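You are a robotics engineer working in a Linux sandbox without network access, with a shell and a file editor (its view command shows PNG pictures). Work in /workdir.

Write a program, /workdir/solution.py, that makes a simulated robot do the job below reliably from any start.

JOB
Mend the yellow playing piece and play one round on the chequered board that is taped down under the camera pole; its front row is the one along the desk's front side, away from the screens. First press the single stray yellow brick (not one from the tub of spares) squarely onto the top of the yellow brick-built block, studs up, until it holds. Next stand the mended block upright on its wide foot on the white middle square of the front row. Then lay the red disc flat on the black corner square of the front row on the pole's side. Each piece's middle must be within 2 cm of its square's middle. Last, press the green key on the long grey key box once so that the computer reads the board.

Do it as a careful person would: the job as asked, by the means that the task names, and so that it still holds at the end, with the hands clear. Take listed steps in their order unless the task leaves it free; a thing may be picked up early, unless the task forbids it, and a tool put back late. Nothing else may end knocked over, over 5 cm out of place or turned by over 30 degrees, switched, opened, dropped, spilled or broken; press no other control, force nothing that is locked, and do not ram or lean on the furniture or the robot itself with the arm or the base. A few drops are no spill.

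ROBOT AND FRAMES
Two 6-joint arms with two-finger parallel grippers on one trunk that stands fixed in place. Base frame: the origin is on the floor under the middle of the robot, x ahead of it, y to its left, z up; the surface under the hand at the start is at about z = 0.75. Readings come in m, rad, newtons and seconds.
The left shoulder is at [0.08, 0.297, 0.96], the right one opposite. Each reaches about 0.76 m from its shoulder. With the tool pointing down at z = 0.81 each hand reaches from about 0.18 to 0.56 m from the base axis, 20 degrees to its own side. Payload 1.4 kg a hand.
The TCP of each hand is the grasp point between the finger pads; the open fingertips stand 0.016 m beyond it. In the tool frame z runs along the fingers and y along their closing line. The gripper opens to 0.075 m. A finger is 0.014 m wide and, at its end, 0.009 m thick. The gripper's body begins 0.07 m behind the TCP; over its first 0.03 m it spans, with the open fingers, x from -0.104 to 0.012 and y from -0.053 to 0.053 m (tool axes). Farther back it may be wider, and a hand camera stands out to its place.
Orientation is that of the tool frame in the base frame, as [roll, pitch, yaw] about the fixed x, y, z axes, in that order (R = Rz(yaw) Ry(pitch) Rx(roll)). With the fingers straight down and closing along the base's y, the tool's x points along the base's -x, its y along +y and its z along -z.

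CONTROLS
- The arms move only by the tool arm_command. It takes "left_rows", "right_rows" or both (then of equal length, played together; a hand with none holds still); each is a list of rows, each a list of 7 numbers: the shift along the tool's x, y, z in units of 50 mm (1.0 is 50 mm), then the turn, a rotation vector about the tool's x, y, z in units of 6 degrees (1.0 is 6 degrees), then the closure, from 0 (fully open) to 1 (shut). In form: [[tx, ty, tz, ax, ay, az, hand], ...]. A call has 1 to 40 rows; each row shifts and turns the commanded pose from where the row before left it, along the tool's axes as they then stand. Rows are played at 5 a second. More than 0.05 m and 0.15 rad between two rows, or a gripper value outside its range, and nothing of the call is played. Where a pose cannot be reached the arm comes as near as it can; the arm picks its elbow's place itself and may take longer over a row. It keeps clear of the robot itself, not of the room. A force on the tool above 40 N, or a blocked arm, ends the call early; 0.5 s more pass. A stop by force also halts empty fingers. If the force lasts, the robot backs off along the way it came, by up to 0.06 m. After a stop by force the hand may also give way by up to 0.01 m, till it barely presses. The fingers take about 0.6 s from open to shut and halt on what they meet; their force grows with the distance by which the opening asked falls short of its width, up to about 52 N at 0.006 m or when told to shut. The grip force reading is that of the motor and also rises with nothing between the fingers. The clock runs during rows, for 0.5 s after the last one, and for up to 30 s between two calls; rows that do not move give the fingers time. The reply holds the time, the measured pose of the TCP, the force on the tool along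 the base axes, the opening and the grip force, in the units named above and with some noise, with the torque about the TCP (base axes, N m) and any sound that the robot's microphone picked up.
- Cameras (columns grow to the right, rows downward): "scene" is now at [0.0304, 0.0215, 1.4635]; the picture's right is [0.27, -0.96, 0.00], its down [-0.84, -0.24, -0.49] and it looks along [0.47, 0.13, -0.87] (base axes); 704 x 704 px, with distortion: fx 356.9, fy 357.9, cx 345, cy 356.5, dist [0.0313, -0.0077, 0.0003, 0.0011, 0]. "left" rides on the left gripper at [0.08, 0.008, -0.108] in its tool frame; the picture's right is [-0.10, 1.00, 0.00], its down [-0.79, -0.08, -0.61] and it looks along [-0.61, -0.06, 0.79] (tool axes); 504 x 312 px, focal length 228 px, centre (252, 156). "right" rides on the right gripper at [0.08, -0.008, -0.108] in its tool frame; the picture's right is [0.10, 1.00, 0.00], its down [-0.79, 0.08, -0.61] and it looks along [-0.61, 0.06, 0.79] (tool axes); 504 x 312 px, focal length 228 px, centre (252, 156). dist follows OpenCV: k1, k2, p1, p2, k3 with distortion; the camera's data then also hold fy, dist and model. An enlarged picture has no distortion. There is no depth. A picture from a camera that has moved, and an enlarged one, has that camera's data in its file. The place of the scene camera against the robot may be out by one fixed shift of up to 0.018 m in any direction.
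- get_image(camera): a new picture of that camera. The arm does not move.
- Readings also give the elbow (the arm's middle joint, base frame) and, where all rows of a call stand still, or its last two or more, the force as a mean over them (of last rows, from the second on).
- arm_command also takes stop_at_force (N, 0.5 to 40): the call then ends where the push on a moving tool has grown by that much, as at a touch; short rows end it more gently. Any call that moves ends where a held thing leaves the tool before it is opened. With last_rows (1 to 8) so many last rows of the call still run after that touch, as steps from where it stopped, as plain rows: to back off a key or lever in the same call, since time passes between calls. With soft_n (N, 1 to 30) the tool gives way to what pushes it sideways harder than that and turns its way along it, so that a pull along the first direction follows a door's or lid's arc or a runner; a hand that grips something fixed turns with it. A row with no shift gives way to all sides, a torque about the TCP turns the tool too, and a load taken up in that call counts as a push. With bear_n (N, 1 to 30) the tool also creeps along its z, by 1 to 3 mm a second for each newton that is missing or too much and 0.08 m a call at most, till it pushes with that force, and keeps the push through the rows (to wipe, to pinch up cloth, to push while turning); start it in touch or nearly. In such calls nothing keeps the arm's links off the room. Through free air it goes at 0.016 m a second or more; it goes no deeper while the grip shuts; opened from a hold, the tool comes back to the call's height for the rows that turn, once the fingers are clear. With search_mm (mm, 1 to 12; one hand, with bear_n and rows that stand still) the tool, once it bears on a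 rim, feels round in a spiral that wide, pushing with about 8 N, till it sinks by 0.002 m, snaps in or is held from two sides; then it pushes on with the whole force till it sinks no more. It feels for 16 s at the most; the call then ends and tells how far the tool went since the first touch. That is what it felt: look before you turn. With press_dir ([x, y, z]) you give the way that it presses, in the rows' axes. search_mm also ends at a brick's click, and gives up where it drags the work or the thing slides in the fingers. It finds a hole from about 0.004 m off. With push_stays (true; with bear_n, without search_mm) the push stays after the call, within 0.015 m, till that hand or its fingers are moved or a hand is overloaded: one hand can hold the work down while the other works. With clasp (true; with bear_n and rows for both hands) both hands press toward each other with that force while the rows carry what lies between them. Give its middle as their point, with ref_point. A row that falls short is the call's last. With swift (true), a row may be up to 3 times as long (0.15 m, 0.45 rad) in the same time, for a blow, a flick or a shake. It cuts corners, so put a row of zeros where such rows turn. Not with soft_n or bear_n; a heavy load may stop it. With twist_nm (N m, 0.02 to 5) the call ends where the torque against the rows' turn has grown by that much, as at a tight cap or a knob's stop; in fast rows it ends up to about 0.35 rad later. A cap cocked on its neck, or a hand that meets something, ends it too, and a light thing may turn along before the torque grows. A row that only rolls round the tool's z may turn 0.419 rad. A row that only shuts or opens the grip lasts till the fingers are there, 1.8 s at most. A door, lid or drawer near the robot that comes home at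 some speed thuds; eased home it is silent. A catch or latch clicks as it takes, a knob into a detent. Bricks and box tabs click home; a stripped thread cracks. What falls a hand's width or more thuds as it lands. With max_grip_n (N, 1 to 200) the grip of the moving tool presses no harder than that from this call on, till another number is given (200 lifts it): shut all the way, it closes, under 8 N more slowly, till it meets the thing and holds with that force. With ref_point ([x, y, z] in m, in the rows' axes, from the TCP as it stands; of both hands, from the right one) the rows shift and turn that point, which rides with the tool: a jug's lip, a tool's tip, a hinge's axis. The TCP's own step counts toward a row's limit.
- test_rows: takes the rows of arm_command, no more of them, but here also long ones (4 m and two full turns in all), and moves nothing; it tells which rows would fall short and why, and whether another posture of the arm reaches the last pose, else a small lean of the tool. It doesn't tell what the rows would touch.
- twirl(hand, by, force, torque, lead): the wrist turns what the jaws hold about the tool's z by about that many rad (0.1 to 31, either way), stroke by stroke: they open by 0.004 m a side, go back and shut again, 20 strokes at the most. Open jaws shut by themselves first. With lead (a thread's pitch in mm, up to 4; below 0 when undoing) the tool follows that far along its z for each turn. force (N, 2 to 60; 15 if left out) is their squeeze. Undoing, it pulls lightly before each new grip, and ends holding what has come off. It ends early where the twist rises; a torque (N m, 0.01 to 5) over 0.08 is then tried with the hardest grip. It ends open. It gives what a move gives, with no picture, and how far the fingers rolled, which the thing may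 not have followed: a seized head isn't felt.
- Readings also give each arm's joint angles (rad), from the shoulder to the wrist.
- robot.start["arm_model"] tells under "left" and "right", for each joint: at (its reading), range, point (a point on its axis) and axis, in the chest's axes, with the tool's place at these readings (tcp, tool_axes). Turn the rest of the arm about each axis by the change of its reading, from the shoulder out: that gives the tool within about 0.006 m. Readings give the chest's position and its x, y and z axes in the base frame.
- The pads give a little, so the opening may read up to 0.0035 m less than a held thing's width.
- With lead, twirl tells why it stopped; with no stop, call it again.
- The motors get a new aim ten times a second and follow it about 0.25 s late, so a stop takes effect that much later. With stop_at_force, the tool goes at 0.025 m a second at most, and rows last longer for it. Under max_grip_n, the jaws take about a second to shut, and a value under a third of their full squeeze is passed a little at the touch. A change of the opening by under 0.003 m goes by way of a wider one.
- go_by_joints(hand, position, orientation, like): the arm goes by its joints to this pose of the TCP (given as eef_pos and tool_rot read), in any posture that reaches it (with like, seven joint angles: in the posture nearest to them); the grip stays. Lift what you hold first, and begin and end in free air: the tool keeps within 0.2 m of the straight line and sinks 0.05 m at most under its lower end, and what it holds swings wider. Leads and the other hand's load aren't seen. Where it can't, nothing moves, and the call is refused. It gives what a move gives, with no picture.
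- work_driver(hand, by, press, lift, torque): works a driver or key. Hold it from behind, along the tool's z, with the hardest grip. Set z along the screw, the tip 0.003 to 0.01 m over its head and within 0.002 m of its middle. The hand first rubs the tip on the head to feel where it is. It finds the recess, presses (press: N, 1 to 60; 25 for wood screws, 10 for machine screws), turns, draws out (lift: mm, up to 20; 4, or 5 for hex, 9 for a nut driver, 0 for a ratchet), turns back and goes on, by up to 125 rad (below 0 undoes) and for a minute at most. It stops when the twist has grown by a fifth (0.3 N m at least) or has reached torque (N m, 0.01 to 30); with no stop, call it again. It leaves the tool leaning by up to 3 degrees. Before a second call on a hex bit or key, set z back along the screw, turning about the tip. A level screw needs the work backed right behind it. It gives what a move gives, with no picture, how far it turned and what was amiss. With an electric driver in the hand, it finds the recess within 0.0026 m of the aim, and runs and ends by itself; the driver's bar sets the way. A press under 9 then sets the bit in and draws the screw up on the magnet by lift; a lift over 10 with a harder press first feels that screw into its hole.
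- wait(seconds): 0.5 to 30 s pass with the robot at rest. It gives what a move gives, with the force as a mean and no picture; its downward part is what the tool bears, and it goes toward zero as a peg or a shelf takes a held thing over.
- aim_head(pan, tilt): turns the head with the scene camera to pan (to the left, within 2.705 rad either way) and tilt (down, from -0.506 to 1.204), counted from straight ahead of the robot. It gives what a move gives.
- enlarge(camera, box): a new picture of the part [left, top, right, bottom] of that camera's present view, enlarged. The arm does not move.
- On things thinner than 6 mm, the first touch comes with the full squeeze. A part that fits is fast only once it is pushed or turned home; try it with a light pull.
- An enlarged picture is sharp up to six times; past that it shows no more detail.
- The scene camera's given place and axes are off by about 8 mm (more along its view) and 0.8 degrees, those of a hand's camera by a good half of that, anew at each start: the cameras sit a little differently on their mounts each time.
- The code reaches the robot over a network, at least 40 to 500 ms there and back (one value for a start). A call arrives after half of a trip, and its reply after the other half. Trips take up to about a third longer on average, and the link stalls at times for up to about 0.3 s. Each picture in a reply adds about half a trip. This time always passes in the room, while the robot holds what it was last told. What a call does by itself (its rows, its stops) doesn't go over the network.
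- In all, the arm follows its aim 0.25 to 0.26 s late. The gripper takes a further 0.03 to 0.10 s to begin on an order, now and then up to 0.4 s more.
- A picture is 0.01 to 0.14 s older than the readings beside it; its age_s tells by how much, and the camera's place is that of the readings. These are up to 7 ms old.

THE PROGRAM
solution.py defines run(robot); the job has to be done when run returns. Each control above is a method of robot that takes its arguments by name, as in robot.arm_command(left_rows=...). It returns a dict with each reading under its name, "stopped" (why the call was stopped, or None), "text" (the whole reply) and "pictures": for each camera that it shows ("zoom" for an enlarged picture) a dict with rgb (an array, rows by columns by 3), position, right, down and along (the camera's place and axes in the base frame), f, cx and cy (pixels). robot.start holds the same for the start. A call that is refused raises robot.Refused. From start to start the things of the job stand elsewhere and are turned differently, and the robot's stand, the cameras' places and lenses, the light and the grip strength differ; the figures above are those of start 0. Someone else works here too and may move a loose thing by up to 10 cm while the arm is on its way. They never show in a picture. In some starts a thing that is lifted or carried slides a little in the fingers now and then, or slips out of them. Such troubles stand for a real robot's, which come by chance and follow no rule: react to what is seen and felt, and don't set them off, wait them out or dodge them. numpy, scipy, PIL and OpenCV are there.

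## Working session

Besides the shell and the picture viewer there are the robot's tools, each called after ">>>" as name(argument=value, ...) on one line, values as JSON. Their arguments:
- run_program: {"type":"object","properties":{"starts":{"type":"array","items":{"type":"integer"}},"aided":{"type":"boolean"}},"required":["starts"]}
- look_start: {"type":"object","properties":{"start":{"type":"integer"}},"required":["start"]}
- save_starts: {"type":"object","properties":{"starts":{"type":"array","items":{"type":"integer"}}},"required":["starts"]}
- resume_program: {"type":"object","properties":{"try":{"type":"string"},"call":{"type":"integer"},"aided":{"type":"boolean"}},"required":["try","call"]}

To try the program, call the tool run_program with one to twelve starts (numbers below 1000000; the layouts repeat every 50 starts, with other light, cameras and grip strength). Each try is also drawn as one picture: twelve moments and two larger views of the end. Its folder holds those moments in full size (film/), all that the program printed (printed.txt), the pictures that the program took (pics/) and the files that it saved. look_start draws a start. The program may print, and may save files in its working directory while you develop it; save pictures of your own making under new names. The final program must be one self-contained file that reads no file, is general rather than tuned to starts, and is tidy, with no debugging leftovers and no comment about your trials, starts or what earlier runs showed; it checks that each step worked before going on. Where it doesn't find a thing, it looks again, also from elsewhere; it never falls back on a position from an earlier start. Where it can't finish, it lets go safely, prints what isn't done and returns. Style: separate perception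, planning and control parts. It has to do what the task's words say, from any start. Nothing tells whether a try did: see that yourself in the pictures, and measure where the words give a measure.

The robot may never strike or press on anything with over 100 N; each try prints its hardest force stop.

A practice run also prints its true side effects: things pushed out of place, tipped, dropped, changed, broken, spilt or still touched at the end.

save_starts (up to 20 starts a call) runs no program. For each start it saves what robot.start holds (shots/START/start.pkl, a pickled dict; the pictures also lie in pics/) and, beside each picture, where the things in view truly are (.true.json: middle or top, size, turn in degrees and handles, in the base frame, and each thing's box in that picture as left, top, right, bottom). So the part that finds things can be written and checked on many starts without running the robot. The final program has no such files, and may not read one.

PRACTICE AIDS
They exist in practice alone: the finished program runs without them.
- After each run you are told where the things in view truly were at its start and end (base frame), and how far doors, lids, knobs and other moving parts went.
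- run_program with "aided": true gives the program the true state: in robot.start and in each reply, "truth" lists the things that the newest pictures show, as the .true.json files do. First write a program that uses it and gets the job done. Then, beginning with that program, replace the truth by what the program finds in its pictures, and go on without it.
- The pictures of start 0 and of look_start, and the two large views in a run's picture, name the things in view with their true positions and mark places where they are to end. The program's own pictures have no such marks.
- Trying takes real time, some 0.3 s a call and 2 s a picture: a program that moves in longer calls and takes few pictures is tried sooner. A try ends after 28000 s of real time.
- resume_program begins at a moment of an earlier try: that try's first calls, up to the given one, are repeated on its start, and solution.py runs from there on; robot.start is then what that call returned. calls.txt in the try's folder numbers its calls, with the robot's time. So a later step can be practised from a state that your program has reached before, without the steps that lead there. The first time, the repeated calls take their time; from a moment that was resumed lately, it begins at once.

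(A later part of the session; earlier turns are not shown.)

```bash
cd /workdir; cat src/h_job.py
```

```text
LOOK_HEIGHT, CARRY_HEIGHT = 60 * MM, 35 * MM
FIRM_GRIP, GENTLE_GRIP = 200, 20                               # N
BRICK_FORCES = (14, 16, 17, 17, 17, 17)                        # N; bricks come apart under much more
KEY_FORCE = 5                                                  # N


class Carrier:
    """Picks up one piece with one arm, carries it and sets it down."""

    def __init__(self, arm, piece, grasp):
        self.arm, self.piece, self.grasp = arm, piece, grasp
        self.looks = piece                     # the shape that the camera looks for until the piece is held
        self.refuge = None                     # while the piece is held: where to set it down after a setback

    @property
    def pose(self):
        """The pose of the piece in the fingers."""
        return self.arm.pose @ self.grasp.hold

    @property
    def holding(self):
        return self.refuge is not None and self.arm.opening > self.grasp.width - 5 * MM

    def tool_for(self, pose):
        return pose @ inverse(self.grasp.hold)

    def tool_over(self, pose):
        """The tool's pose from which the hand camera has the piece in good view."""
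        return raised(self.tool_for(pose), LOOK_HEIGHT - TIP_HEIGHTS[self.piece] * is_upright(pose))

    def sight(self, pose, obstacles):
        """Brings the open fingers over the piece and returns its pose as the hand camera sees it."""
        arm, piece, tool = self.arm, self.piece, self.tool_over(pose)
        opening = self.grasp.width + 2 * FINGER_PLAY
        if not shows_tilt(piece, pose, (tool @ arm.camera.mount)[:3, 3]):
            beside = np.array([tool @ shift(Y * 90 * MM * side) for side in (-1, 1)])
            tool = beside[comfort(arm.chain, beside, opening, obstacles).argmax()]
        arm.travel(tool, obstacles, opening=opening)
        return required(sight_piece(arm.camera, self.looks, pose), f"the {piece.name} is not where it was")

    def track(self, pose):
        return required(track_piece(self.arm.camera, self.looks, [pose]), f"the {self.piece.name} is not where it was")

    def straddle(self, pose):
        """Lowers the open fingers on either side of the piece, watching it. Returns its pose."""
        arm, piece = self.arm, self.piece
        up = piece.settled(pose, np.zeros(3))[2, :3]
        depth = ((piece.corners - apply(inverse(self.grasp.hold), Z * FINGERTIP)) @ up).max()
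        arm.move(self.tool_over(pose))
        for _ in range(3):
            arm.run_in(self.tool_for(pose @ shift(up * (depth + 7 * MM))), 1.5 * MM)
            pose = self.track(pose)
            offset = (inverse(pose) @ self.pose)[:3, 3]
            miss = np.linalg.norm(np.cross(offset, up))
            if miss < 2.5 * MM:
                break
        if miss > FINGER_PLAY - 2 * MM:
            raise Setback(f"the fingers do not come over the {piece.name}")
        arm.sink(offset @ up)
        pose = self.track(pose)
        arm.sink(max((inverse(pose) @ self.pose)[:3, 3] @ up, 0))
        return pose

    def grip(self, pose, force):
        """Shuts the fingers on the piece that was sighted and returns its pose."""
        pose = self.straddle(pose)
        self.arm.set_opening(0, max_grip_n=force)
        if abs(self.arm.opening - self.grasp.width) > 5 * MM:
            raise Setback(f"the fingers missed the {self.piece.name}")
        return pose

    def pick_up(self, pose, refuge=None):
        pose = self.grip(pose, FIRM_GRIP if self.piece is BRICK else GENTLE_GRIP)
        self.refuge = pose if refuge is None else refuge
        self.arm.rise(CARRY_HEIGHT)
        self.check_hold()

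    def check_hold(self):
        """Measures anew how the piece sits in the fingers, where it may have slid."""
        if not self.holding:
            raise Setback(f"the {self.piece.name} slipped out of the fingers")
        hold = gauge_hold(self.arm.camera, self.arm.pose, self.piece, self.grasp)
        self.grasp = self.grasp._replace(hold=required(hold, f"the {self.piece.name} is askew in the fingers"))

    def carry_over(self, goal, obstacles, height=CARRY_HEIGHT):
        self.arm.travel(shift(Z * height) @ self.tool_for(goal), obstacles, apply(self.grasp.hold, self.piece.corners))
        self.check_hold()

    def set_down(self, goal, doubt=0.0):
        """Sets the piece down at a goal whose height may be off by `doubt`."""
        self.arm.run_in(self.tool_for(shift(Z * (6 * MM + doubt)) @ goal))
        self.arm.touch_down(22 * MM + 2 * doubt)
        self.release()

    def release(self):
        self.refuge = None
        self.arm.let_go()
        self.arm.rise(LOOK_HEIGHT)

    def give_up(self, obstacles):
        """Sets a piece that is still held down on its refuge. The brick may have the block hanging from it."""
        self.arm.rise(20 * MM)
        if self.holding:
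            self.arm.travel(raised(self.tool_for(self.refuge), 55 * MM), obstacles,
                            apply(self.grasp.hold, self.piece.corners))
            self.set_down(self.refuge, BLOCK.height + 5 * MM)
        else:
            self.release()


class Mender:
    """Sets the held brick on the block's studs and presses it home."""

    HOVER, TOLERANCE = 4.5 * MM, 0.8 * MM
    SIGHT_BIAS = 1.6 * MM                      # by which a block that the brick half hides is seen too high

    def __init__(self, carrier, block, seat):
        self.carrier, self.arm, self.block, self.seat = carrier, carrier.arm, block, seat
        self.correction = np.zeros(6)

    @property
    def gap(self):
        """The height of the brick over its seat."""
        return (inverse(self.block @ self.seat) @ self.carrier.pose)[2, 3]

    def aim(self, height):
        """Where the brick should be at a height over its seat."""
        return self.block @ self.seat @ displaced(shift(Z * height), self.correction)

    def over_seat(self, height):
        return self.carrier.tool_for(self.aim(height))

    def track_block(self, *other_guesses):
        """Finds the block anew."""
        seen = track_piece(self.arm.camera, BLOCK, [self.block, *other_guesses], BRICK.placed(self.carrier.pose))
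        sight = apply(required(seen, "the block is not where it was"), Z * BLOCK.height) - self.arm.camera.pose[:3, 3]
        self.block = shift(sight * self.SIGHT_BIAS / max(-sight[2], 0.4 * np.linalg.norm(sight))) @ seen

    def approach(self, obstacles):
        """Carries the brick to just beyond the block, where it hides less of it, and then over it."""
        beyond = -unit(self.over_seat(0)[:3, 0] * [1, 1, 0]) * 10 * MM
        self.carrier.carry_over(shift(beyond) @ self.block @ self.seat, obstacles, 25 * MM)
        seen = sight_piece(self.arm.camera, BLOCK, self.block, BRICK.placed(self.carrier.pose))
        self.block = required(seen, "the block is not where it was")
        self.arm.run_in(self.over_seat(12 * MM))
        self.carrier.check_hold()
        self.track_block()

    def seat_brick(self):
        """Lowers the brick onto the block, again and again, until it lands squarely on the studs."""
        for slack in np.linspace(1, 1.7, 12):
            self.arm.run_in(self.over_seat(self.HOVER), 0.7 * MM, 3)
            self.track_block()
            if level_distance(self.aim(self.gap)[:3, 3], self.carrier.pose[:3, 3]) > slack * 1.2 * MM:
                continue
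            self.arm.sink(self.gap + 2 * MM, step=2 * MM)
            seen = gauge_seat(self.arm.camera, self.carrier.pose, self.block, self.seat)
            self.block, offset = required(seen, "the block is not in sight")
            limits = np.array([3 * MM, 3 * MM, 0, 0, 0, 2 * DEG])
            self.correction -= 0.4 * np.clip(offset, -limits, limits)
            if np.hypot(*offset[:2]) < slack * self.TOLERANCE and abs(offset[5]) < slack * 1.5 * DEG:
                return
            self.arm.rise(8 * MM, step=5 * MM)
            self.carrier.check_hold()
            self.track_block()
        raise Setback("the brick does not sit on the studs")

    def holds(self):
        """Lifts the brick a little and looks whether the block comes along. If so, sets the two down as they stood."""
        self.carrier.check_hold()
        standing = self.carrier.pose
        self.arm.rise(13 * MM, step=5 * MM)
        self.carrier.check_hold()
        self.track_block(self.carrier.pose @ inverse(self.seat))
        if self.gap > 3.5 * MM:
            return False
        self.carrier.set_down(standing)
        return True

    def press_home(self):
        """Seats the brick and presses it, harder each time, until it holds."""
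        for force in BRICK_FORCES:
            self.seat_brick()
            self.arm.press(force)
            if self.holds():
                return
        raise Setback("the brick does not hold")


VIEWPOINTS = [(0.0, 1.0, 0.38), (0.5, 0.95, 0.38), (-0.5, 0.95, 0.38), (0.0, 1.2, 0.25)]   # pan, tilt, hands' y
STRIP_VIEWPOINTS = [("left", 0.2), ("left", 0.04), ("right", -0.2), ("right", -0.04)]      # arm, hand's y
HEAD_ERROR = 45 * MM                           # a piece that is farther from where the head saw it has been moved
MOST_STEPS = 24


class Job:
    """Looks at the desk, does the first step that is still open, and looks again."""

    def __init__(self, robot):
        self.link = Link(robot)
        self.head = HeadCamera(self.link)
        self.arms = {side: Arm(self.link, side) for side in ("left", "right")}
        self.layout = Layout({side: arm.chain for side, arm in self.arms.items()})
        self.carrier = None
        self.brick_holds = self.key_pressed = False
        self.laid = set()                      # the pieces that were set down on the board, not dropped there

    def park(self, aside=VIEWPOINTS[0][2], leaving=None):
        """Takes the hands up and out of the head camera's way."""
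        for arm in self.arms.values():
            y = np.sign(arm.chain.turret[1]) * aside
            goal = tool_pose([0.26, y, 0.97], np.arctan2(y - arm.chain.turret[1], 0.2))
            if arm.side != leaving and np.linalg.norm(difference(goal, arm.command)) > 0.01:
                arm.travel(goal, self.layout.obstacles())

    def head_views(self, viewpoints=VIEWPOINTS):
        for pan, tilt, aside in viewpoints:
            self.park(aside)
            self.head.aim(pan, tilt)
            yield self.head

    def strip_views(self):
        """Has the hand cameras look along the robot's foot."""
        for side, y in STRIP_VIEWPOINTS:
            self.park(leaving=side)
            self.arms[side].travel(tool_pose([0.26, y, 0.88], -np.sign(y) * np.pi / 2), self.layout.obstacles(),
                                   opening=FULL_OPENING)
            yield self.arms[side].camera

    def search(self, find, complaint):
        """What `find` gives from the first of the head's viewpoints at which it gives anything."""
        finds = (find(camera) for camera in self.head_views())
        return required(next((found for found in finds if found is not None), None), complaint)

    def survey(self):
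        """Finds the board, its front row, the pole and the green key."""
        layout = self.layout
        board = self.head.calibrate(self.search(find_taped_board, "the taped board was not found"))
        layout.keys = self.search(find_green_key, "the green key was not found")
        layout.board = facing_front(board, layout.keys)
        layout.pole = self.search(lambda camera: find_pole(camera.look(), layout.board), "the pole was not found")

    def inspect(self):
        """Finds the loose pieces as they lie now, from as many viewpoints as it takes."""
        priors, fits = {(BRICK, BLOCK, DISC): 0}, []
        if self.layout.tried[BRICK]:
            priors[MENDED, DISC] = 50 if self.brick_holds else -10
        for find, cameras, wanted in ((find_pieces, self.head_views(VIEWPOINTS[:1]), in_plain_sight),
                                      (find_pieces, self.strip_views(), in_blind_strip),
                                      (find_pieces, self.head_views(VIEWPOINTS[1:]), in_plain_sight),
                                      (find_heap, self.head_views(), in_plain_sight)):
            for camera in cameras:
                fits += find(camera, self.layout.board, wanted)
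                pieces = explain_fits(fits, priors)
                if pieces is not None:
                    self.layout.pieces = pieces
                    self.brick_holds &= MENDED in pieces
                    return
        raise Setback("not all of the pieces were found")

    def align(self, expected, sighted):
        """Shifts all that the head has seen and will see toward where a hand found a piece. Returns the shift."""
        miss = difference(sighted, expected)[:3] * (X + Y)
        step = shift(0.6 * miss * (np.linalg.norm(miss) < HEAD_ERROR))
        self.head.offset = step @ self.head.offset
        self.layout.displace(step)
        return step

    def work_on(self, piece):
        """Takes a piece to its goal or, where that needs preparing, moves a piece aside."""
        layout = self.layout
        transfer, final = layout.next_transfer(piece)
        required(transfer, f"the {piece.name} cannot be taken to its place")
        layout.tried[transfer.piece].append(transfer)
        self.laid.discard(transfer.piece)
        self.park(leaving=transfer.side)
        self.carrier = Carrier(self.arms[transfer.side], transfer.piece, transfer.grasp)
        if transfer.piece not in layout.pieces:
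            return self.prove_stack(transfer)
        self.carrier.looks = layout.looks_of(transfer.piece)
        pose = self.carrier.sight(layout.pieces[transfer.piece], layout.obstacles())
        goal = self.align(layout.pieces[transfer.piece], pose) @ transfer.goal
        self.carrier.pick_up(pose, None if final else goal)
        if not final:
            self.carrier.carry_over(goal, layout.obstacles(transfer.piece))
            self.carrier.set_down(goal, 20 * MM)
        elif piece is BRICK:
            self.mend(goal)
        else:
            self.place(goal)

    def mend(self, goal):
        block = self.layout.pieces[BLOCK]
        mender = Mender(self.carrier, block, inverse(block) @ goal)
        mender.approach(self.layout.obstacles(BRICK))
        mender.press_home()
        self.brick_holds = True

    def prove_stack(self, transfer):
        """Takes hold of the brick where it is on the block, and presses it home unless it holds already."""
        grasp = transfer.grasp._replace(hold=transfer.grasp.hold @ inverse(BRICK_SEAT))
        stack = Carrier(self.carrier.arm, MENDED, grasp)
        block = stack.grip(stack.sight(self.layout.pieces[MENDED], self.layout.obstacles()), FIRM_GRIP)
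        self.carrier.refuge = transfer.goal
        mender = Mender(self.carrier, block, BRICK_SEAT)
        if not mender.holds():
            mender.press_home()
        self.brick_holds = True

    def place(self, goal):
        """Sets the held piece on the board as the hand camera sees it."""
        carrier, piece, board = self.carrier, self.carrier.piece, self.layout.board
        on_board = inverse(board) @ goal
        others = [solid for other, pose in self.layout.pieces.items() if other is not piece
                  for solid in other.placed(pose)]
        carrier.carry_over(goal, self.layout.obstacles(piece))
        for spreads in ((15, 20, 25, 30, 30), (6, 15)):
            view = carrier.arm.camera.look(hidden=piece.placed(carrier.pose) + others)
            board = required(fit_board(view, board, np.array(spreads) * MM), "the hand camera does not see the board")
            carrier.arm.move(carrier.tool_for(shift(Z * 25 * MM) @ board @ on_board))
        carrier.check_hold()
        carrier.set_down(board @ on_board)
        self.laid.add(piece)

    def press_key(self):
        layout = self.layout
        layout.keys = keys = self.search(find_green_key, "the green key was not found")
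        merit, side, tool = plan_key_press(layout.chains, apply(keys, Z * KEY_HEIGHT), layout.obstacles(KEYS))
        if merit < 0:
            raise Setback("the green key is out of reach")
        arm, on_keys = self.arms[side], inverse(keys) @ tool
        arm.travel(shift(Z * LOOK_HEIGHT) @ tool, layout.obstacles(), opening=0, max_grip_n=GENTLE_GRIP)
        for height in np.array([30, 10, 10, 10, 10]) * MM:
            keys = required(sight_keys(arm.camera, keys), "the green key is not where it was")
            offset = (inverse(keys) @ arm.pose - on_keys)[:3, 3]
            if np.hypot(*offset[:2]) < 3.5 * MM and offset[2] < 18 * MM:
                break
            arm.run_in(keys @ shift(Z * height) @ on_keys)
        else:
            raise Setback("the fingertips do not come over the green key")
        self.key_pressed = arm.tap(offset[2])
        if not self.key_pressed:
            raise Setback("the green key did not click")
        arm.press(KEY_FORCE)
        arm.rise(LOOK_HEIGHT + 20 * MM)

    def open_steps(self):
        """The steps that are not done, each with the call that does it."""
        placed = set(filter(self.layout.is_placed, self.laid))
        steps = [("press the brick onto the block", lambda: self.work_on(BRICK), self.brick_holds),
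                 ("stand the block on its square", lambda: self.work_on(MENDED), MENDED in placed),
                 ("lay the disc on its square", lambda: self.work_on(DISC), DISC in placed),
                 ("press the green key", self.press_key, self.key_pressed)]
        return [(name, call) for name, call, done in steps if not done]

    def recover(self):
        """Sets down anything held and lifts the hands off the desk."""
        if self.carrier is not None and self.carrier.refuge is not None:
            self.carrier.give_up(self.layout.obstacles(self.carrier.piece))
        for arm in self.arms.values():
            arm.let_go()
            if arm.pose[2, 3] < DESK_LEVEL + 0.08:
                arm.rise(LOOK_HEIGHT)

    def advance(self):
        """Does the first step that is still open. Returns whether there is more to do."""
        self.recover()
        if self.layout.pole is None:
            self.survey()
        self.inspect()
        steps = self.open_steps()
        if not steps or self.key_pressed:
            return False
        steps[0][1]()
        return True

    def withdraw(self):
        self.recover()
        self.park()


def persist(action, rounds):
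    """Repeats an action, through setbacks, until it has no more to do or the rounds are used up."""
    for _ in range(rounds):
        try:
            if not action():
                return
        except Setback as setback:
            print(f"Setback: {setback}")


def run(robot):
    job = Job(robot)
    persist(job.advance, MOST_STEPS)
    persist(job.withdraw, 3)
    left = [name for name, _ in job.open_steps()]
    print("Not done: " + "; ".join(left) if left else "All steps are done.")
```

```bash
cd /workdir; cp -r src old/src_041; cat src/g_arm.py src/f_plan.py
```

```text
# ======================================================================================
# Control
# ======================================================================================

FULL_OPENING = 75 * MM
ROW_SHIFT, ROW_TURN = 50 * MM, 6 * DEG
DEAD_BANDS = np.array([0.012, 0.02, 0.02, 0.016, 0.014, 0.016])      # rad that a command turns before its joint does


class Setback(Exception):
    """A step went wrong; after a fresh look it can be tried again."""


def required(value, complaint):
    if value is None:
        raise Setback(complaint)
    return value


class Link:
    """The robot together with its latest readings."""

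    def __init__(self, robot):
        self.robot = robot
        self.readings = robot.start

    def act(self, control, **arguments):
        try:
            self.readings = getattr(self.robot, control)(**arguments)
        except self.robot.Refused as refusal:
            raise Setback(f"{control} was refused: {refusal}") from refusal
        return self.readings

    def heard(self, sound):
        return sound in self.readings.get("heard", "")

    def picture(self, camera, box=None):
        if box is None:
            return self.robot.get_image(camera=camera)["pictures"][camera]
        return self.robot.enlarge(camera=camera, box=[float(edge) for edge in box])["pictures"]["zoom"]


class Camera:
    """A camera whose `pose` and `hidden` solids the subclass supplies."""

    def __init__(self, link, name):
        self.link, self.name = link, name
        self.lens = link.robot.start["pictures"][name]

    def look(self, point=None, span=None, hidden=()):
        """The whole view or, if asked, an enlarged one of so much around a point."""
        box = None
        if point is not None:
            whole = View(self.lens, self.pose)
            half = np.clip(span * whole.scale_at(point) / whole.size[1], 1 / 6, 1) * whole.size / 2
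            middle = np.clip(whole.project(point) + 0.5, half, whole.size - half)
            box = np.clip([middle - half, middle + half], 0, whole.size).ravel()
        return View(self.link.picture(self.name, box), self.pose, [*self.hidden, *hidden])


class HeadCamera(Camera):
    """The scene camera on the robot's head."""

    hidden, tilt_error = (), 0.0

    def __init__(self, link):
        super().__init__(link, "scene")
        self.offset, self.correction = np.eye(4), np.eye(4)        # of the head's place, of the camera's mount

    @property
    def pose(self):
        return self.offset @ View.stated_pose(self.lens) @ self.correction

    def aim(self, pan, tilt):
        self.link.act("aim_head", pan=pan, tilt=tilt)
        self.lens = self.link.picture(self.name)

    def calibrate(self, board):
        """Corrects the camera's pose so that a board it has seen lies level and at its known height."""
        seen_from = self.pose
        fix = turned_about(np.eye(4), np.cross(board[:3, 2], Z), seen_from[:3, 3])
        fix = shift(seen_from[:3, 2] * (BOARD_LEVEL - (fix @ board)[2, 3]) / seen_from[2, 2]) @ fix
        self.correction = self.correction @ inverse(seen_from) @ fix @ seen_from
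        return fix @ board


class HandCamera(Camera):
    """The camera on a gripper, its mount calibrated against the fingers."""

    tilt_error = 4 * DEG

    def __init__(self, arm):
        super().__init__(arm.link, arm.side)
        self.arm = arm
        self.mount = calibrate_mount(self.lens, arm.pose, arm.opening)

    @property
    def pose(self):
        return self.arm.pose @ self.mount

    @property
    def hidden(self):
        return gripper_solids(self.arm.pose, self.arm.opening)


class Arm:
    """One arm with its gripper and hand camera."""

    def __init__(self, link, side):
        self.link, self.side = link, side
        self.chain = Chain(link.robot.start, side)
        self.command, self.closure = self.pose, 0.0
        self.camera = HandCamera(self)
        self.run_lag, self.free_force = None, 0.0

    def _reading(self, name):
        return np.array(self.link.readings[f"{self.side}_{name}"], float)

    @property
    def pose(self):
        return frame(Rotation.from_euler("xyz", self._reading("tool_rot")).as_matrix(), self._reading("eef_pos"))

    @property
    def opening(self):
        return float(self._reading("opening"))

    @property
    def jacobian(self):
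        return self.chain.forward(self._reading("joint angles")[MOVING_JOINTS])[1]

    @property
    def lag(self):
        """The step from the tool to its command."""
        return difference(self.command, self.pose)

    @property
    def force(self):
        """The upward force on the tool, with the joints' friction in it."""
        averaged = f"{self.side}_mean force" in self.link.readings
        return self._reading("mean force" if averaged else "wrist_force")[2]

    @property
    def push(self):
        """The force with which the tool has come to press down since the last run-in."""
        return self.force - self.free_force

    def follow(self, poses, opening=None, **options):
        """Plays one row to each pose."""
        if opening is not None:
            self.closure = float(np.clip(1 - opening / FULL_OPENING, 0, 1))
        for first in range(0, len(poses), 40):
            way = [self.command, *poses[first:first + 40]]
            steps = [inverse(a) @ b for a, b in zip(way, way[1:])]
            rows = [np.r_[step[:3, 3] / ROW_SHIFT, rotvec(step[:3, :3]) / ROW_TURN, self.closure].tolist()
                    for step in steps]
            reply = self.link.act("arm_command", **{f"{self.side}_rows": rows}, **options)
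            self.command = way[-1]
            if reply["stopped"] or "out of reach" in reply["text"]:
                self.command, self.run_lag = self.pose, None
                raise Setback(reply["stopped"] or f"the {self.side} arm cannot go there")

    def move(self, *goals, step=25 * MM, **options):
        """Goes in straight lines from goal to goal and comes to rest."""
        poses = [self.command]
        for goal in goals:
            poses += straight_way(poses[-1], goal, step)
        self.follow(poses[1:] + poses[-1:] * 2, **options)

    def travel(self, goal, obstacles, load=np.zeros((0, 3)), **options):
        """Goes to a goal, keeping the gripper and the corners of its load clear of the obstacles."""
        points, self.run_lag = np.r_[gripper_points(self.opening), load], None
        self.move(*plan_route(self.chain, self.command, goal, points, obstacles), step=35 * MM, **options)

    def rise(self, height, step=10 * MM):
        """Goes up from where the tool is, past the joints' friction and clear of their limits."""
        way = straight_way(self.command, raised(self.pose, height + 5 * MM), step)
        self.follow([self.chain.within_limits(pose) for pose in way + way[-1:] * 2])

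    def sink(self, depth, step=5 * MM):
        self.move(shift(-Z * depth) @ self.command, step=step)

    def set_opening(self, opening, **options):
        self.follow([self.command] * 2, opening=opening, **options)

    def let_go(self):
        """Opens the fingers a little if they are shut on something."""
        if self.closure == 1 and self.opening > 2 * MM:
            self.set_opening(self.opening + FINGER_PLAY + 2 * MM)

    def run_in(self, goal, tolerance=2 * MM, tries=2):
        """Comes to rest on a goal, every joint arriving from the same side as in a move straight down.
        The joints' friction then leaves a steady lag, which the command makes up for."""
        gain = 0.55
        if self.run_lag is None:
            self.move(displaced(shift(Z * 4 * MM) @ goal, self.lag), step=15 * MM)
            self.run_lag, gain = self.lag, 1.0
        rates = np.linalg.solve(self.jacobian, np.r_[-Z, 0, 0, 0])
        sides = np.where(abs(rates) > 0.3, np.sign(rates), 1)
        retreat = -self.jacobian @ (rates * 6 * MM + sides * DEAD_BANDS)
        retreat[2] = max(retreat[2], 10 * MM)
        for _ in range(tries):
            aim = displaced(goal, self.run_lag)
            self.move(*(displaced(aim, retreat * share) for share in (1, 1, 0.6, 0.3, 0.1, 0)))
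            self.run_lag, gain = self.run_lag + gain * (self.lag - self.run_lag), 0.55
            miss = difference(goal, self.pose)
            if np.hypot(*miss[:2]) < tolerance and abs(miss[2]) < 2 * MM and np.linalg.norm(miss[3:]) < 1 * DEG:
                break
        self.free_force = self.force

    def touch_down(self, limit):
        """After a run-in, sinks by small steps until something holds the tool up.
        It then takes back the part of the command that only presses."""
        for _ in np.arange(0, limit, MM):
            self.sink(MM)
            excess = self.run_lag[2] - self.lag[2]
            if excess > 2.5 * MM or self.push > 2:
                return self.sink(-excess)
        raise Setback("the hand met nothing on its way down")

    def press(self, force):
        """Pushes straight down until a force is reached or a snap is heard, and eases off again.
        The joints' springs are stretched no other way."""
        touching = self.command
        for gain in (1, 0.7, 0.7, 0.7, 0.7):
            if self.push > force - 1.5:
                break
            torques = self.jacobian.T @ np.r_[-Z * (force - self.push) * gain, 0, 0, 0]
            self.move(displaced(self.command, self.jacobian @ (torques / JOINT_STIFFNESS)), step=10 * MM)
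            if self.link.heard("snap"):
                break
        self.move(touching, step=10 * MM)

    def tap(self, gap):
        """After a run-in, sinks by the gap and then by small steps until a key clicks. Returns whether one did."""
        for depth in [gap] + [2 * MM] * 8:
            self.sink(depth, step=3 * MM)
            if self.link.heard("click"):
                return True
        return False


FINGERTIP = 16 * MM                            # beyond the TCP
HOUSING_RADIUS = 56 * MM                       # of the motors at the wrist, with a margin
FINGER_PLAY = 7 * MM                           # left open on each side of a piece
TIP_HEIGHTS = {BRICK: 4.5 * MM, BLOCK: 15 * MM, MENDED: 19 * MM, DISC: 0.0}
LEANS = np.arange(-10, 56, 5) * DEG
ROUGH_LEANS, ROUGH_SKEWS = np.arange(-30, 56, 10) * DEG, steps_within(14 * DEG, 14 * DEG)
AMPLE_SLACK, AMPLE_ROOM = 0.35, 14 * MM
EASY_SPOT = (0.32, 0.1)
FAIR_MERIT = 0.8                               # of a transfer that needs no piece to be moved aside first
RIGHTING_TURN = 75 * DEG                       # as far as the gripper can tip a piece; it falls the rest of the way
PLACING_TOLERANCE = 14 * MM
BRICK_SEAT = shift(Z * BLOCK.height)

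Obstacle = namedtuple("Obstacle", "pose size")
Grasp = namedtuple("Grasp", "hold axis width cost")          # hold: the piece's pose in the tool frame
Transfer = namedtuple("Transfer", "merit piece side grasp goal")

ROBOT_FOOT = Obstacle(shift([0, 0, 0.75]), np.array([0.33, 1.0, 0.28]))      # the arms keep out of this box


def raised(tool, height):
    """A tool pose moved up. At the robot's foot, which overhangs the desk, it backs out along the fingers."""
    backs_out = tool[0, 3] < BLIND_STRIP + 10 * MM and tool[0, 2] < 0
    return shift(height * (tool[:3, 2] / tool[2, 2] if backs_out else Z)) @ tool


def gripper_points(opening):
    """Points on the outside of the fingers, the gripper's body and the hand camera, and on its line of sight."""
    edges = [((5, 0, 15), (8, 0, -50)), ((7, 9, 12), (8, 24, -50)),
             ((-5, 0, 15), (-96, 0, -48)), ((-7, 9, 12), (-96, 20, -48))]
    finger = np.concatenate([np.linspace(*edge, 8) for edge in edges]) * MM + Y * opening / 2
    body = list(itertools.product(np.linspace(-104, 12, 6), np.linspace(-53, 53, 5), (-65, -100)))
    camera = CORNERS * [20, 28, 12] @ rotation(-Y * 38 * DEG).T + [87, 0, -117]
    sight = np.linspace([25, 0, -34], [80, 0, -108], 6)
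    return np.r_[finger, finger * [1, -1, 1], np.r_[body, camera, sight] * MM]


def piece_obstacles(piece, pose):
    boxes = piece.boxes or [(piece.middle, np.r_[2 * DISC_RADIUS, 2 * DISC_RADIUS, DISC_HEIGHT])]
    return [Obstacle(pose @ shift(middle + Z * MM), size + Z * 2 * MM) for middle, size in boxes]


def board_obstacles(board, pole):
    """The pole with its flange, and the screens behind the board."""
    return [Obstacle(board @ shift(pole), np.array([0.022, 0.022, 1.0])),
            Obstacle(board @ shift(pole), np.array([0.045, 0.045, 0.05])),
            Obstacle(board @ shift([0.21, 0, 0]), np.array([0.2, 0.8, 1.0]))]


def key_box_obstacle(keys):
    return Obstacle(keys @ shift([0.076, 0, -0.02]), np.array([0.2, 0.08, 0.04]))


def clearance(chain, tools, points, obstacles):
    """For each tool pose, the least distance of the tool's points and the wrist from the obstacles,
    and of the points behind the fingers from the desk."""
    placed = np.concatenate([apply(tools, points), chain.housings(tools)], -2)
    radii = np.r_[np.zeros(len(points)), HOUSING_RADIUS, HOUSING_RADIUS]
    room = placed[..., np.flatnonzero(points[:, 2] < -45 * MM), 2].min(-1) - DESK_LEVEL
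    for pose, size in obstacles:
        beyond = abs(apply(inverse(pose), placed)) - size / 2
        distance = np.linalg.norm(np.maximum(beyond, 0), axis=-1) + np.minimum(beyond.max(-1), 0)
        room = np.minimum(room, (distance - radii).min(-1))
    return room


def comfort(chain, tools, opening, obstacles):
    """1 or more where the joints and the gripper have ample room, below 0 where they have none."""
    values = chain.slack(tools) / AMPLE_SLACK
    near = values > 0
    if near.any():
        room = clearance(chain, tools[near], gripper_points(opening), obstacles)
        values[near] = np.minimum(values[near], room / AMPLE_ROOM)
    return values


def grasps_of(piece, pose, rough):
    """The ways of pinching a resting piece, the tool leaning about its closing line.

    Rough ones lean far back or are a little askew, which is good enough for moving it aside.
    """
    tips = piece.bottom(pose) + (TIP_HEIGHTS[piece] if is_upright(pose) else 2 * MM)
    pinch = apply(pose, Z * max(piece.height / 2, piece.height - BRICK_SIZE[2]))
    contact = FINGERTIP - np.clip(piece.top(pose) - tips, 12 * MM, 20 * MM) / 2
    leans, skews = ROUGH_LEANS if rough else LEANS, ROUGH_SKEWS if rough and piece is not DISC else [0]
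    for (axis, width), flip, lean, skew in itertools.product(piece.widths, (-1, 1), leans, skews):
        line = pose[:3, :3] @ axis
        if abs(line[2]) < 0.35:
            tool = tool_pose(pinch, heading(line) + flip * np.pi / 2 + skew, lean) @ shift(-Z * contact)
            tool[2, 3] = tips + FINGERTIP * np.cos(lean) + 3 * MM * abs(np.sin(lean))
            yield Grasp(inverse(tool) @ pose, axis, width, 0.2 * abs(lean) + abs(skew))


def plan_transfer(chains, piece, pose, grasps, goals, costs, obstacles, goal_obstacles, tried):
    """The arm, the grasp and the goal with which a piece is moved most comfortably, or None.

    Of two that are about as good, it is the one less like the transfers that were tried before.
    """
    transfers = []
    for grasp in grasps:
        opening, to_tool = grasp.width + 2 * FINGER_PLAY, inverse(grasp.hold)
        for side, chain in chains.items():
            pick = comfort(chain, (pose @ to_tool)[None], opening, obstacles)[0]
            if pick > 0:
                place = comfort(chain, goals @ to_tool, opening - 4 * MM, goal_obstacles)
                merits = np.minimum(np.minimum(pick, place), 1) + 0.1 * (np.tanh(pick) + np.tanh(place))
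                repeats = sum(old.side == side and old.grasp.hold[1, :3] @ grasp.hold[1, :3] > 0.8 for old in tried)
                merits = np.where(place > 0, merits - costs - grasp.cost - 0.1 * min(repeats, 3), -np.inf)
                if place.max() > 0:
                    transfers.append(Transfer(merits.max(), piece, side, grasp, goals[merits.argmax()]))
    return max(transfers, key=lambda transfer: transfer.merit, default=None)


def goals_on_block(block):
    """The brick's two poses on top of the block."""
    return np.array([block @ BRICK_SEAT @ turn(Z * yaw) for yaw in (0, np.pi)]), 0.0


def goals_on_square(square, offsets):
    """Poses near a square's middle, and costs that grow with the distance from the first offset."""
    options = list(itertools.product(offsets, np.arange(0, 360, 15) * DEG))
    goals = np.array([square @ shift(offset) @ turn(Z * yaw) for offset, yaw in options])
    return goals, np.array([np.linalg.norm(offset - offsets[0]) / (80 * MM) for offset, _ in options])


def righted(pose):
    """A piece's attitude after it has been tipped towards upright."""
    axis = unit(np.cross(pose[:3, 2], Z)) if pose[2, 2] > -0.9 else pose[:3, 0]
    return turn(axis * RIGHTING_TURN) @ frame(pose[:3, :3])


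def goals_on_desk(piece, attitude, spots):
    """Poses on free spots, and costs that favour the spots easiest to work at."""
    options = list(itertools.product(spots, np.arange(0, 360, 30) * DEG))
    goals = np.array([piece.resting(turn(Z * yaw) @ attitude, spot) for spot, yaw in options])
    return goals, np.array([3 * level_distance(spot, EASY_SPOT) for spot, _ in options])


class Layout:
    """Where the things on the desk are, and the transfers that can be planned among them."""

    def __init__(self, chains):
        self.chains = chains
        self.board = self.pole = self.keys = None
        self.pieces, self.tried = {}, defaultdict(list)

    def after(self, transfer):
        """The layout that a transfer would leave."""
        layout = copy.copy(self)
        layout.pieces = {**self.pieces, transfer.piece: transfer.goal}
        return layout

    def displace(self, step):
        self.board, self.keys = step @ self.board, step @ self.keys
        self.pieces = {piece: step @ pose for piece, pose in self.pieces.items()}

    def obstacles(self, *left_out):
        fixed = [] if self.pole is None else board_obstacles(self.board, self.pole)
        if self.keys is not None and KEYS not in left_out:
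            fixed.append(key_box_obstacle(self.keys))
        loose = [box for piece, pose in self.pieces.items() if piece not in left_out
                 for box in piece_obstacles(piece, pose)]
        return [ROBOT_FOOT, *fixed, *loose]

    def looks_of(self, piece):
        """A piece as a camera sees it, together with one of the same colour that lies close by."""
        for other, pose in self.pieces.items():
            offset = inverse(self.pieces[piece]) @ pose
            if other is not piece and other.colour == piece.colour and np.linalg.norm(offset[:3, 3]) < 50 * MM:
                return piece.beside(other, offset)
        return piece

    def square(self, piece):
        """The middle of the square in the front row on which a piece belongs."""
        column = np.sign(self.pole[1]) if piece is DISC else 0
        return self.board @ shift([-SQUARE[0], column * SQUARE[1], 0])

    def is_placed(self, piece):
        pose = self.pieces.get(piece)
        return (pose is not None and is_upright(pose) and
                level_distance(pose[:3, 3], self.square(piece)[:3, 3]) < PLACING_TOLERANCE)

    def free_spots(self, piece):
        """Spots in front of the board that are well away from the other pieces."""
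        spots = apply(self.board, list(itertools.product(np.arange(-0.32, -0.17, 0.035), np.arange(-0.3, 0.16, 0.05),
                                                         [DESK_LEVEL - BOARD_LEVEL])))
        others = [pose[:3, 3] for other, pose in self.pieces.items() if other is not piece]
        return [spot for spot in spots if all(level_distance(spot, other) > 0.1 for other in others)]

    def transfer(self, piece, goals, costs, *landing_on, rough=False):
        pose = self.pieces[piece]
        return plan_transfer(self.chains, piece, pose, grasps_of(piece, pose, rough), goals, costs,
                             self.obstacles(piece), self.obstacles(piece, *landing_on), self.tried[piece])

    def to_goal(self, piece):
        """The transfer of a piece to where it belongs: the brick on the block, the others on their squares."""
        if piece is BRICK and MENDED in self.pieces:
            return self.off_the_stack()
        if piece is BRICK:
            return self.transfer(BRICK, *goals_on_block(self.pieces[BLOCK]), BLOCK)
        apart = np.sign(self.pole[1]) * Y * (1 if piece is DISC else -1)
        offsets = np.array([3 * apart, 3 * apart - 6 * X, 6 * apart]) * MM
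        return self.transfer(piece, *goals_on_square(self.square(piece), offsets))

    def off_the_stack(self):
        """The transfer to a free spot of a brick that is on the block already but may be loose."""
        brick = self.pieces[MENDED] @ BRICK_SEAT
        goals, costs = goals_on_desk(BRICK, frame(brick[:3, :3]), self.free_spots(BRICK))
        return plan_transfer(self.chains, BRICK, brick, grasps_of(BRICK, brick, False), goals, costs / 10,
                             self.obstacles(MENDED), self.obstacles(), self.tried[BRICK])

    def to_free_spot(self, piece):
        """The transfer that moves a piece aside. One that has fallen over is tipped up on the way if it can be."""
        pose, spots = self.pieces[piece], self.free_spots(piece)
        attitudes = [frame(pose[:3, :3])] if is_upright(pose) else [righted(pose), frame(pose[:3, :3])]
        transfers = (self.transfer(piece, *goals_on_desk(piece, attitude, spots), rough=True) for attitude in attitudes)
        return next(filter(None, transfers), None)

    def next_transfer(self, piece):
        """The transfer of a piece to its goal or one that has to prepare for it, and whether it is the former."""
        involved = [other for other in (BRICK, BLOCK, MENDED) if other in self.pieces] if piece is BRICK else [piece]
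        for other in involved:
            if not is_upright(self.pieces[other]) or other.bottom(self.pieces[other]) > DESK_LEVEL + 10 * MM:
                return self.to_free_spot(other), False
        merit = lambda transfer: -1 if transfer is None else min(transfer.merit, 1)
        direct = self.to_goal(piece)
        if merit(direct) < FAIR_MERIT:
            moves = [move for move in map(self.to_free_spot, involved) if move is not None]
            prospects = [merit(self.after(move).to_goal(piece)) + 0.1 * merit(move) for move in moves]
            if moves and (direct is None or max(prospects) > merit(direct) + 0.3):
                return moves[np.argmax(prospects)], False
        return direct, True


def plan_key_press(chains, cap, obstacles):
    """The arm and the tool pose that put the shut fingertips on a key's cap."""
    options = list(itertools.product(np.arange(0, 360, 10) * DEG, LEANS[LEANS >= 0]))
    tools = np.array([tool_pose(cap, yaw, lean) @ shift([-3 * MM * bool(lean), 0, -FINGERTIP])
                      for yaw, lean in options])
    plans = []
    for side, chain in chains.items():
        values = comfort(chain, tools, 0, obstacles)
        merits = np.minimum(values, 1) + 0.1 * np.tanh(values) - 0.2 * np.array(options)[:, 1]
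        merits -= 0.05 * abs(chain.solve(tools)[:, -1])
        plans.append((merits.max(), side, tools[merits.argmax()]))
    return max(plans, key=lambda plan: plan[0])


def straight_way(start, goal, step):
    """Poses on the line to a goal, a row apart."""
    way = difference(goal, start)
    count = int(np.ceil(max(np.linalg.norm(way[:3]) / step, np.linalg.norm(way[3:]) / 0.1, 1)))
    return [displaced(start, way * (i + 1) / count) for i in range(count)]


def plan_route(chain, start, goal, points, obstacles):
    """Waypoints to a goal. They follow the joints, raised or drawn in as far as the obstacles ask."""
    shares = np.linspace(0, 1, int(abs(chain.solve(goal) - chain.solve(start)).max() / 0.06) + 3)
    direct = np.array([chain.forward(chain.solve(start) * (1 - s) + chain.solve(goal) * s)[0] for s in shares])
    direct[[0, -1]] = start, goal
    inward = unit((chain.turret - direct[:, :3, 3]) * [1, 1, 0]) * np.sqrt(np.sin(np.pi * shares).clip(0))[:, None]
    routes = []
    for lift, pull in sorted(itertools.product((0, 0.02, 0.05, 0.08), (0, 0.04, 0.08)), key=sum):
        route = direct.copy()
        heights = np.maximum([start[2, 3], goal[2, 3]], min(start[2, 3], goal[2, 3]) + lift)
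        route[:, 2, 3] = np.interp(shares, [0, 1], heights)
        route[:, :3, 3] += inward * pull
        routes.append(route)
    room = lambda poses: np.array([clearance(chain, poses, points, obstacles).min(), 0.1 * chain.slack(poses).min()])
    wanted = np.minimum([25 * MM, 3 * MM], room(direct[[0, -1]]) - 2 * MM)
    return [*max([*routes, direct], key=lambda route: np.minimum(room(route), wanted).sum()), goal]
```

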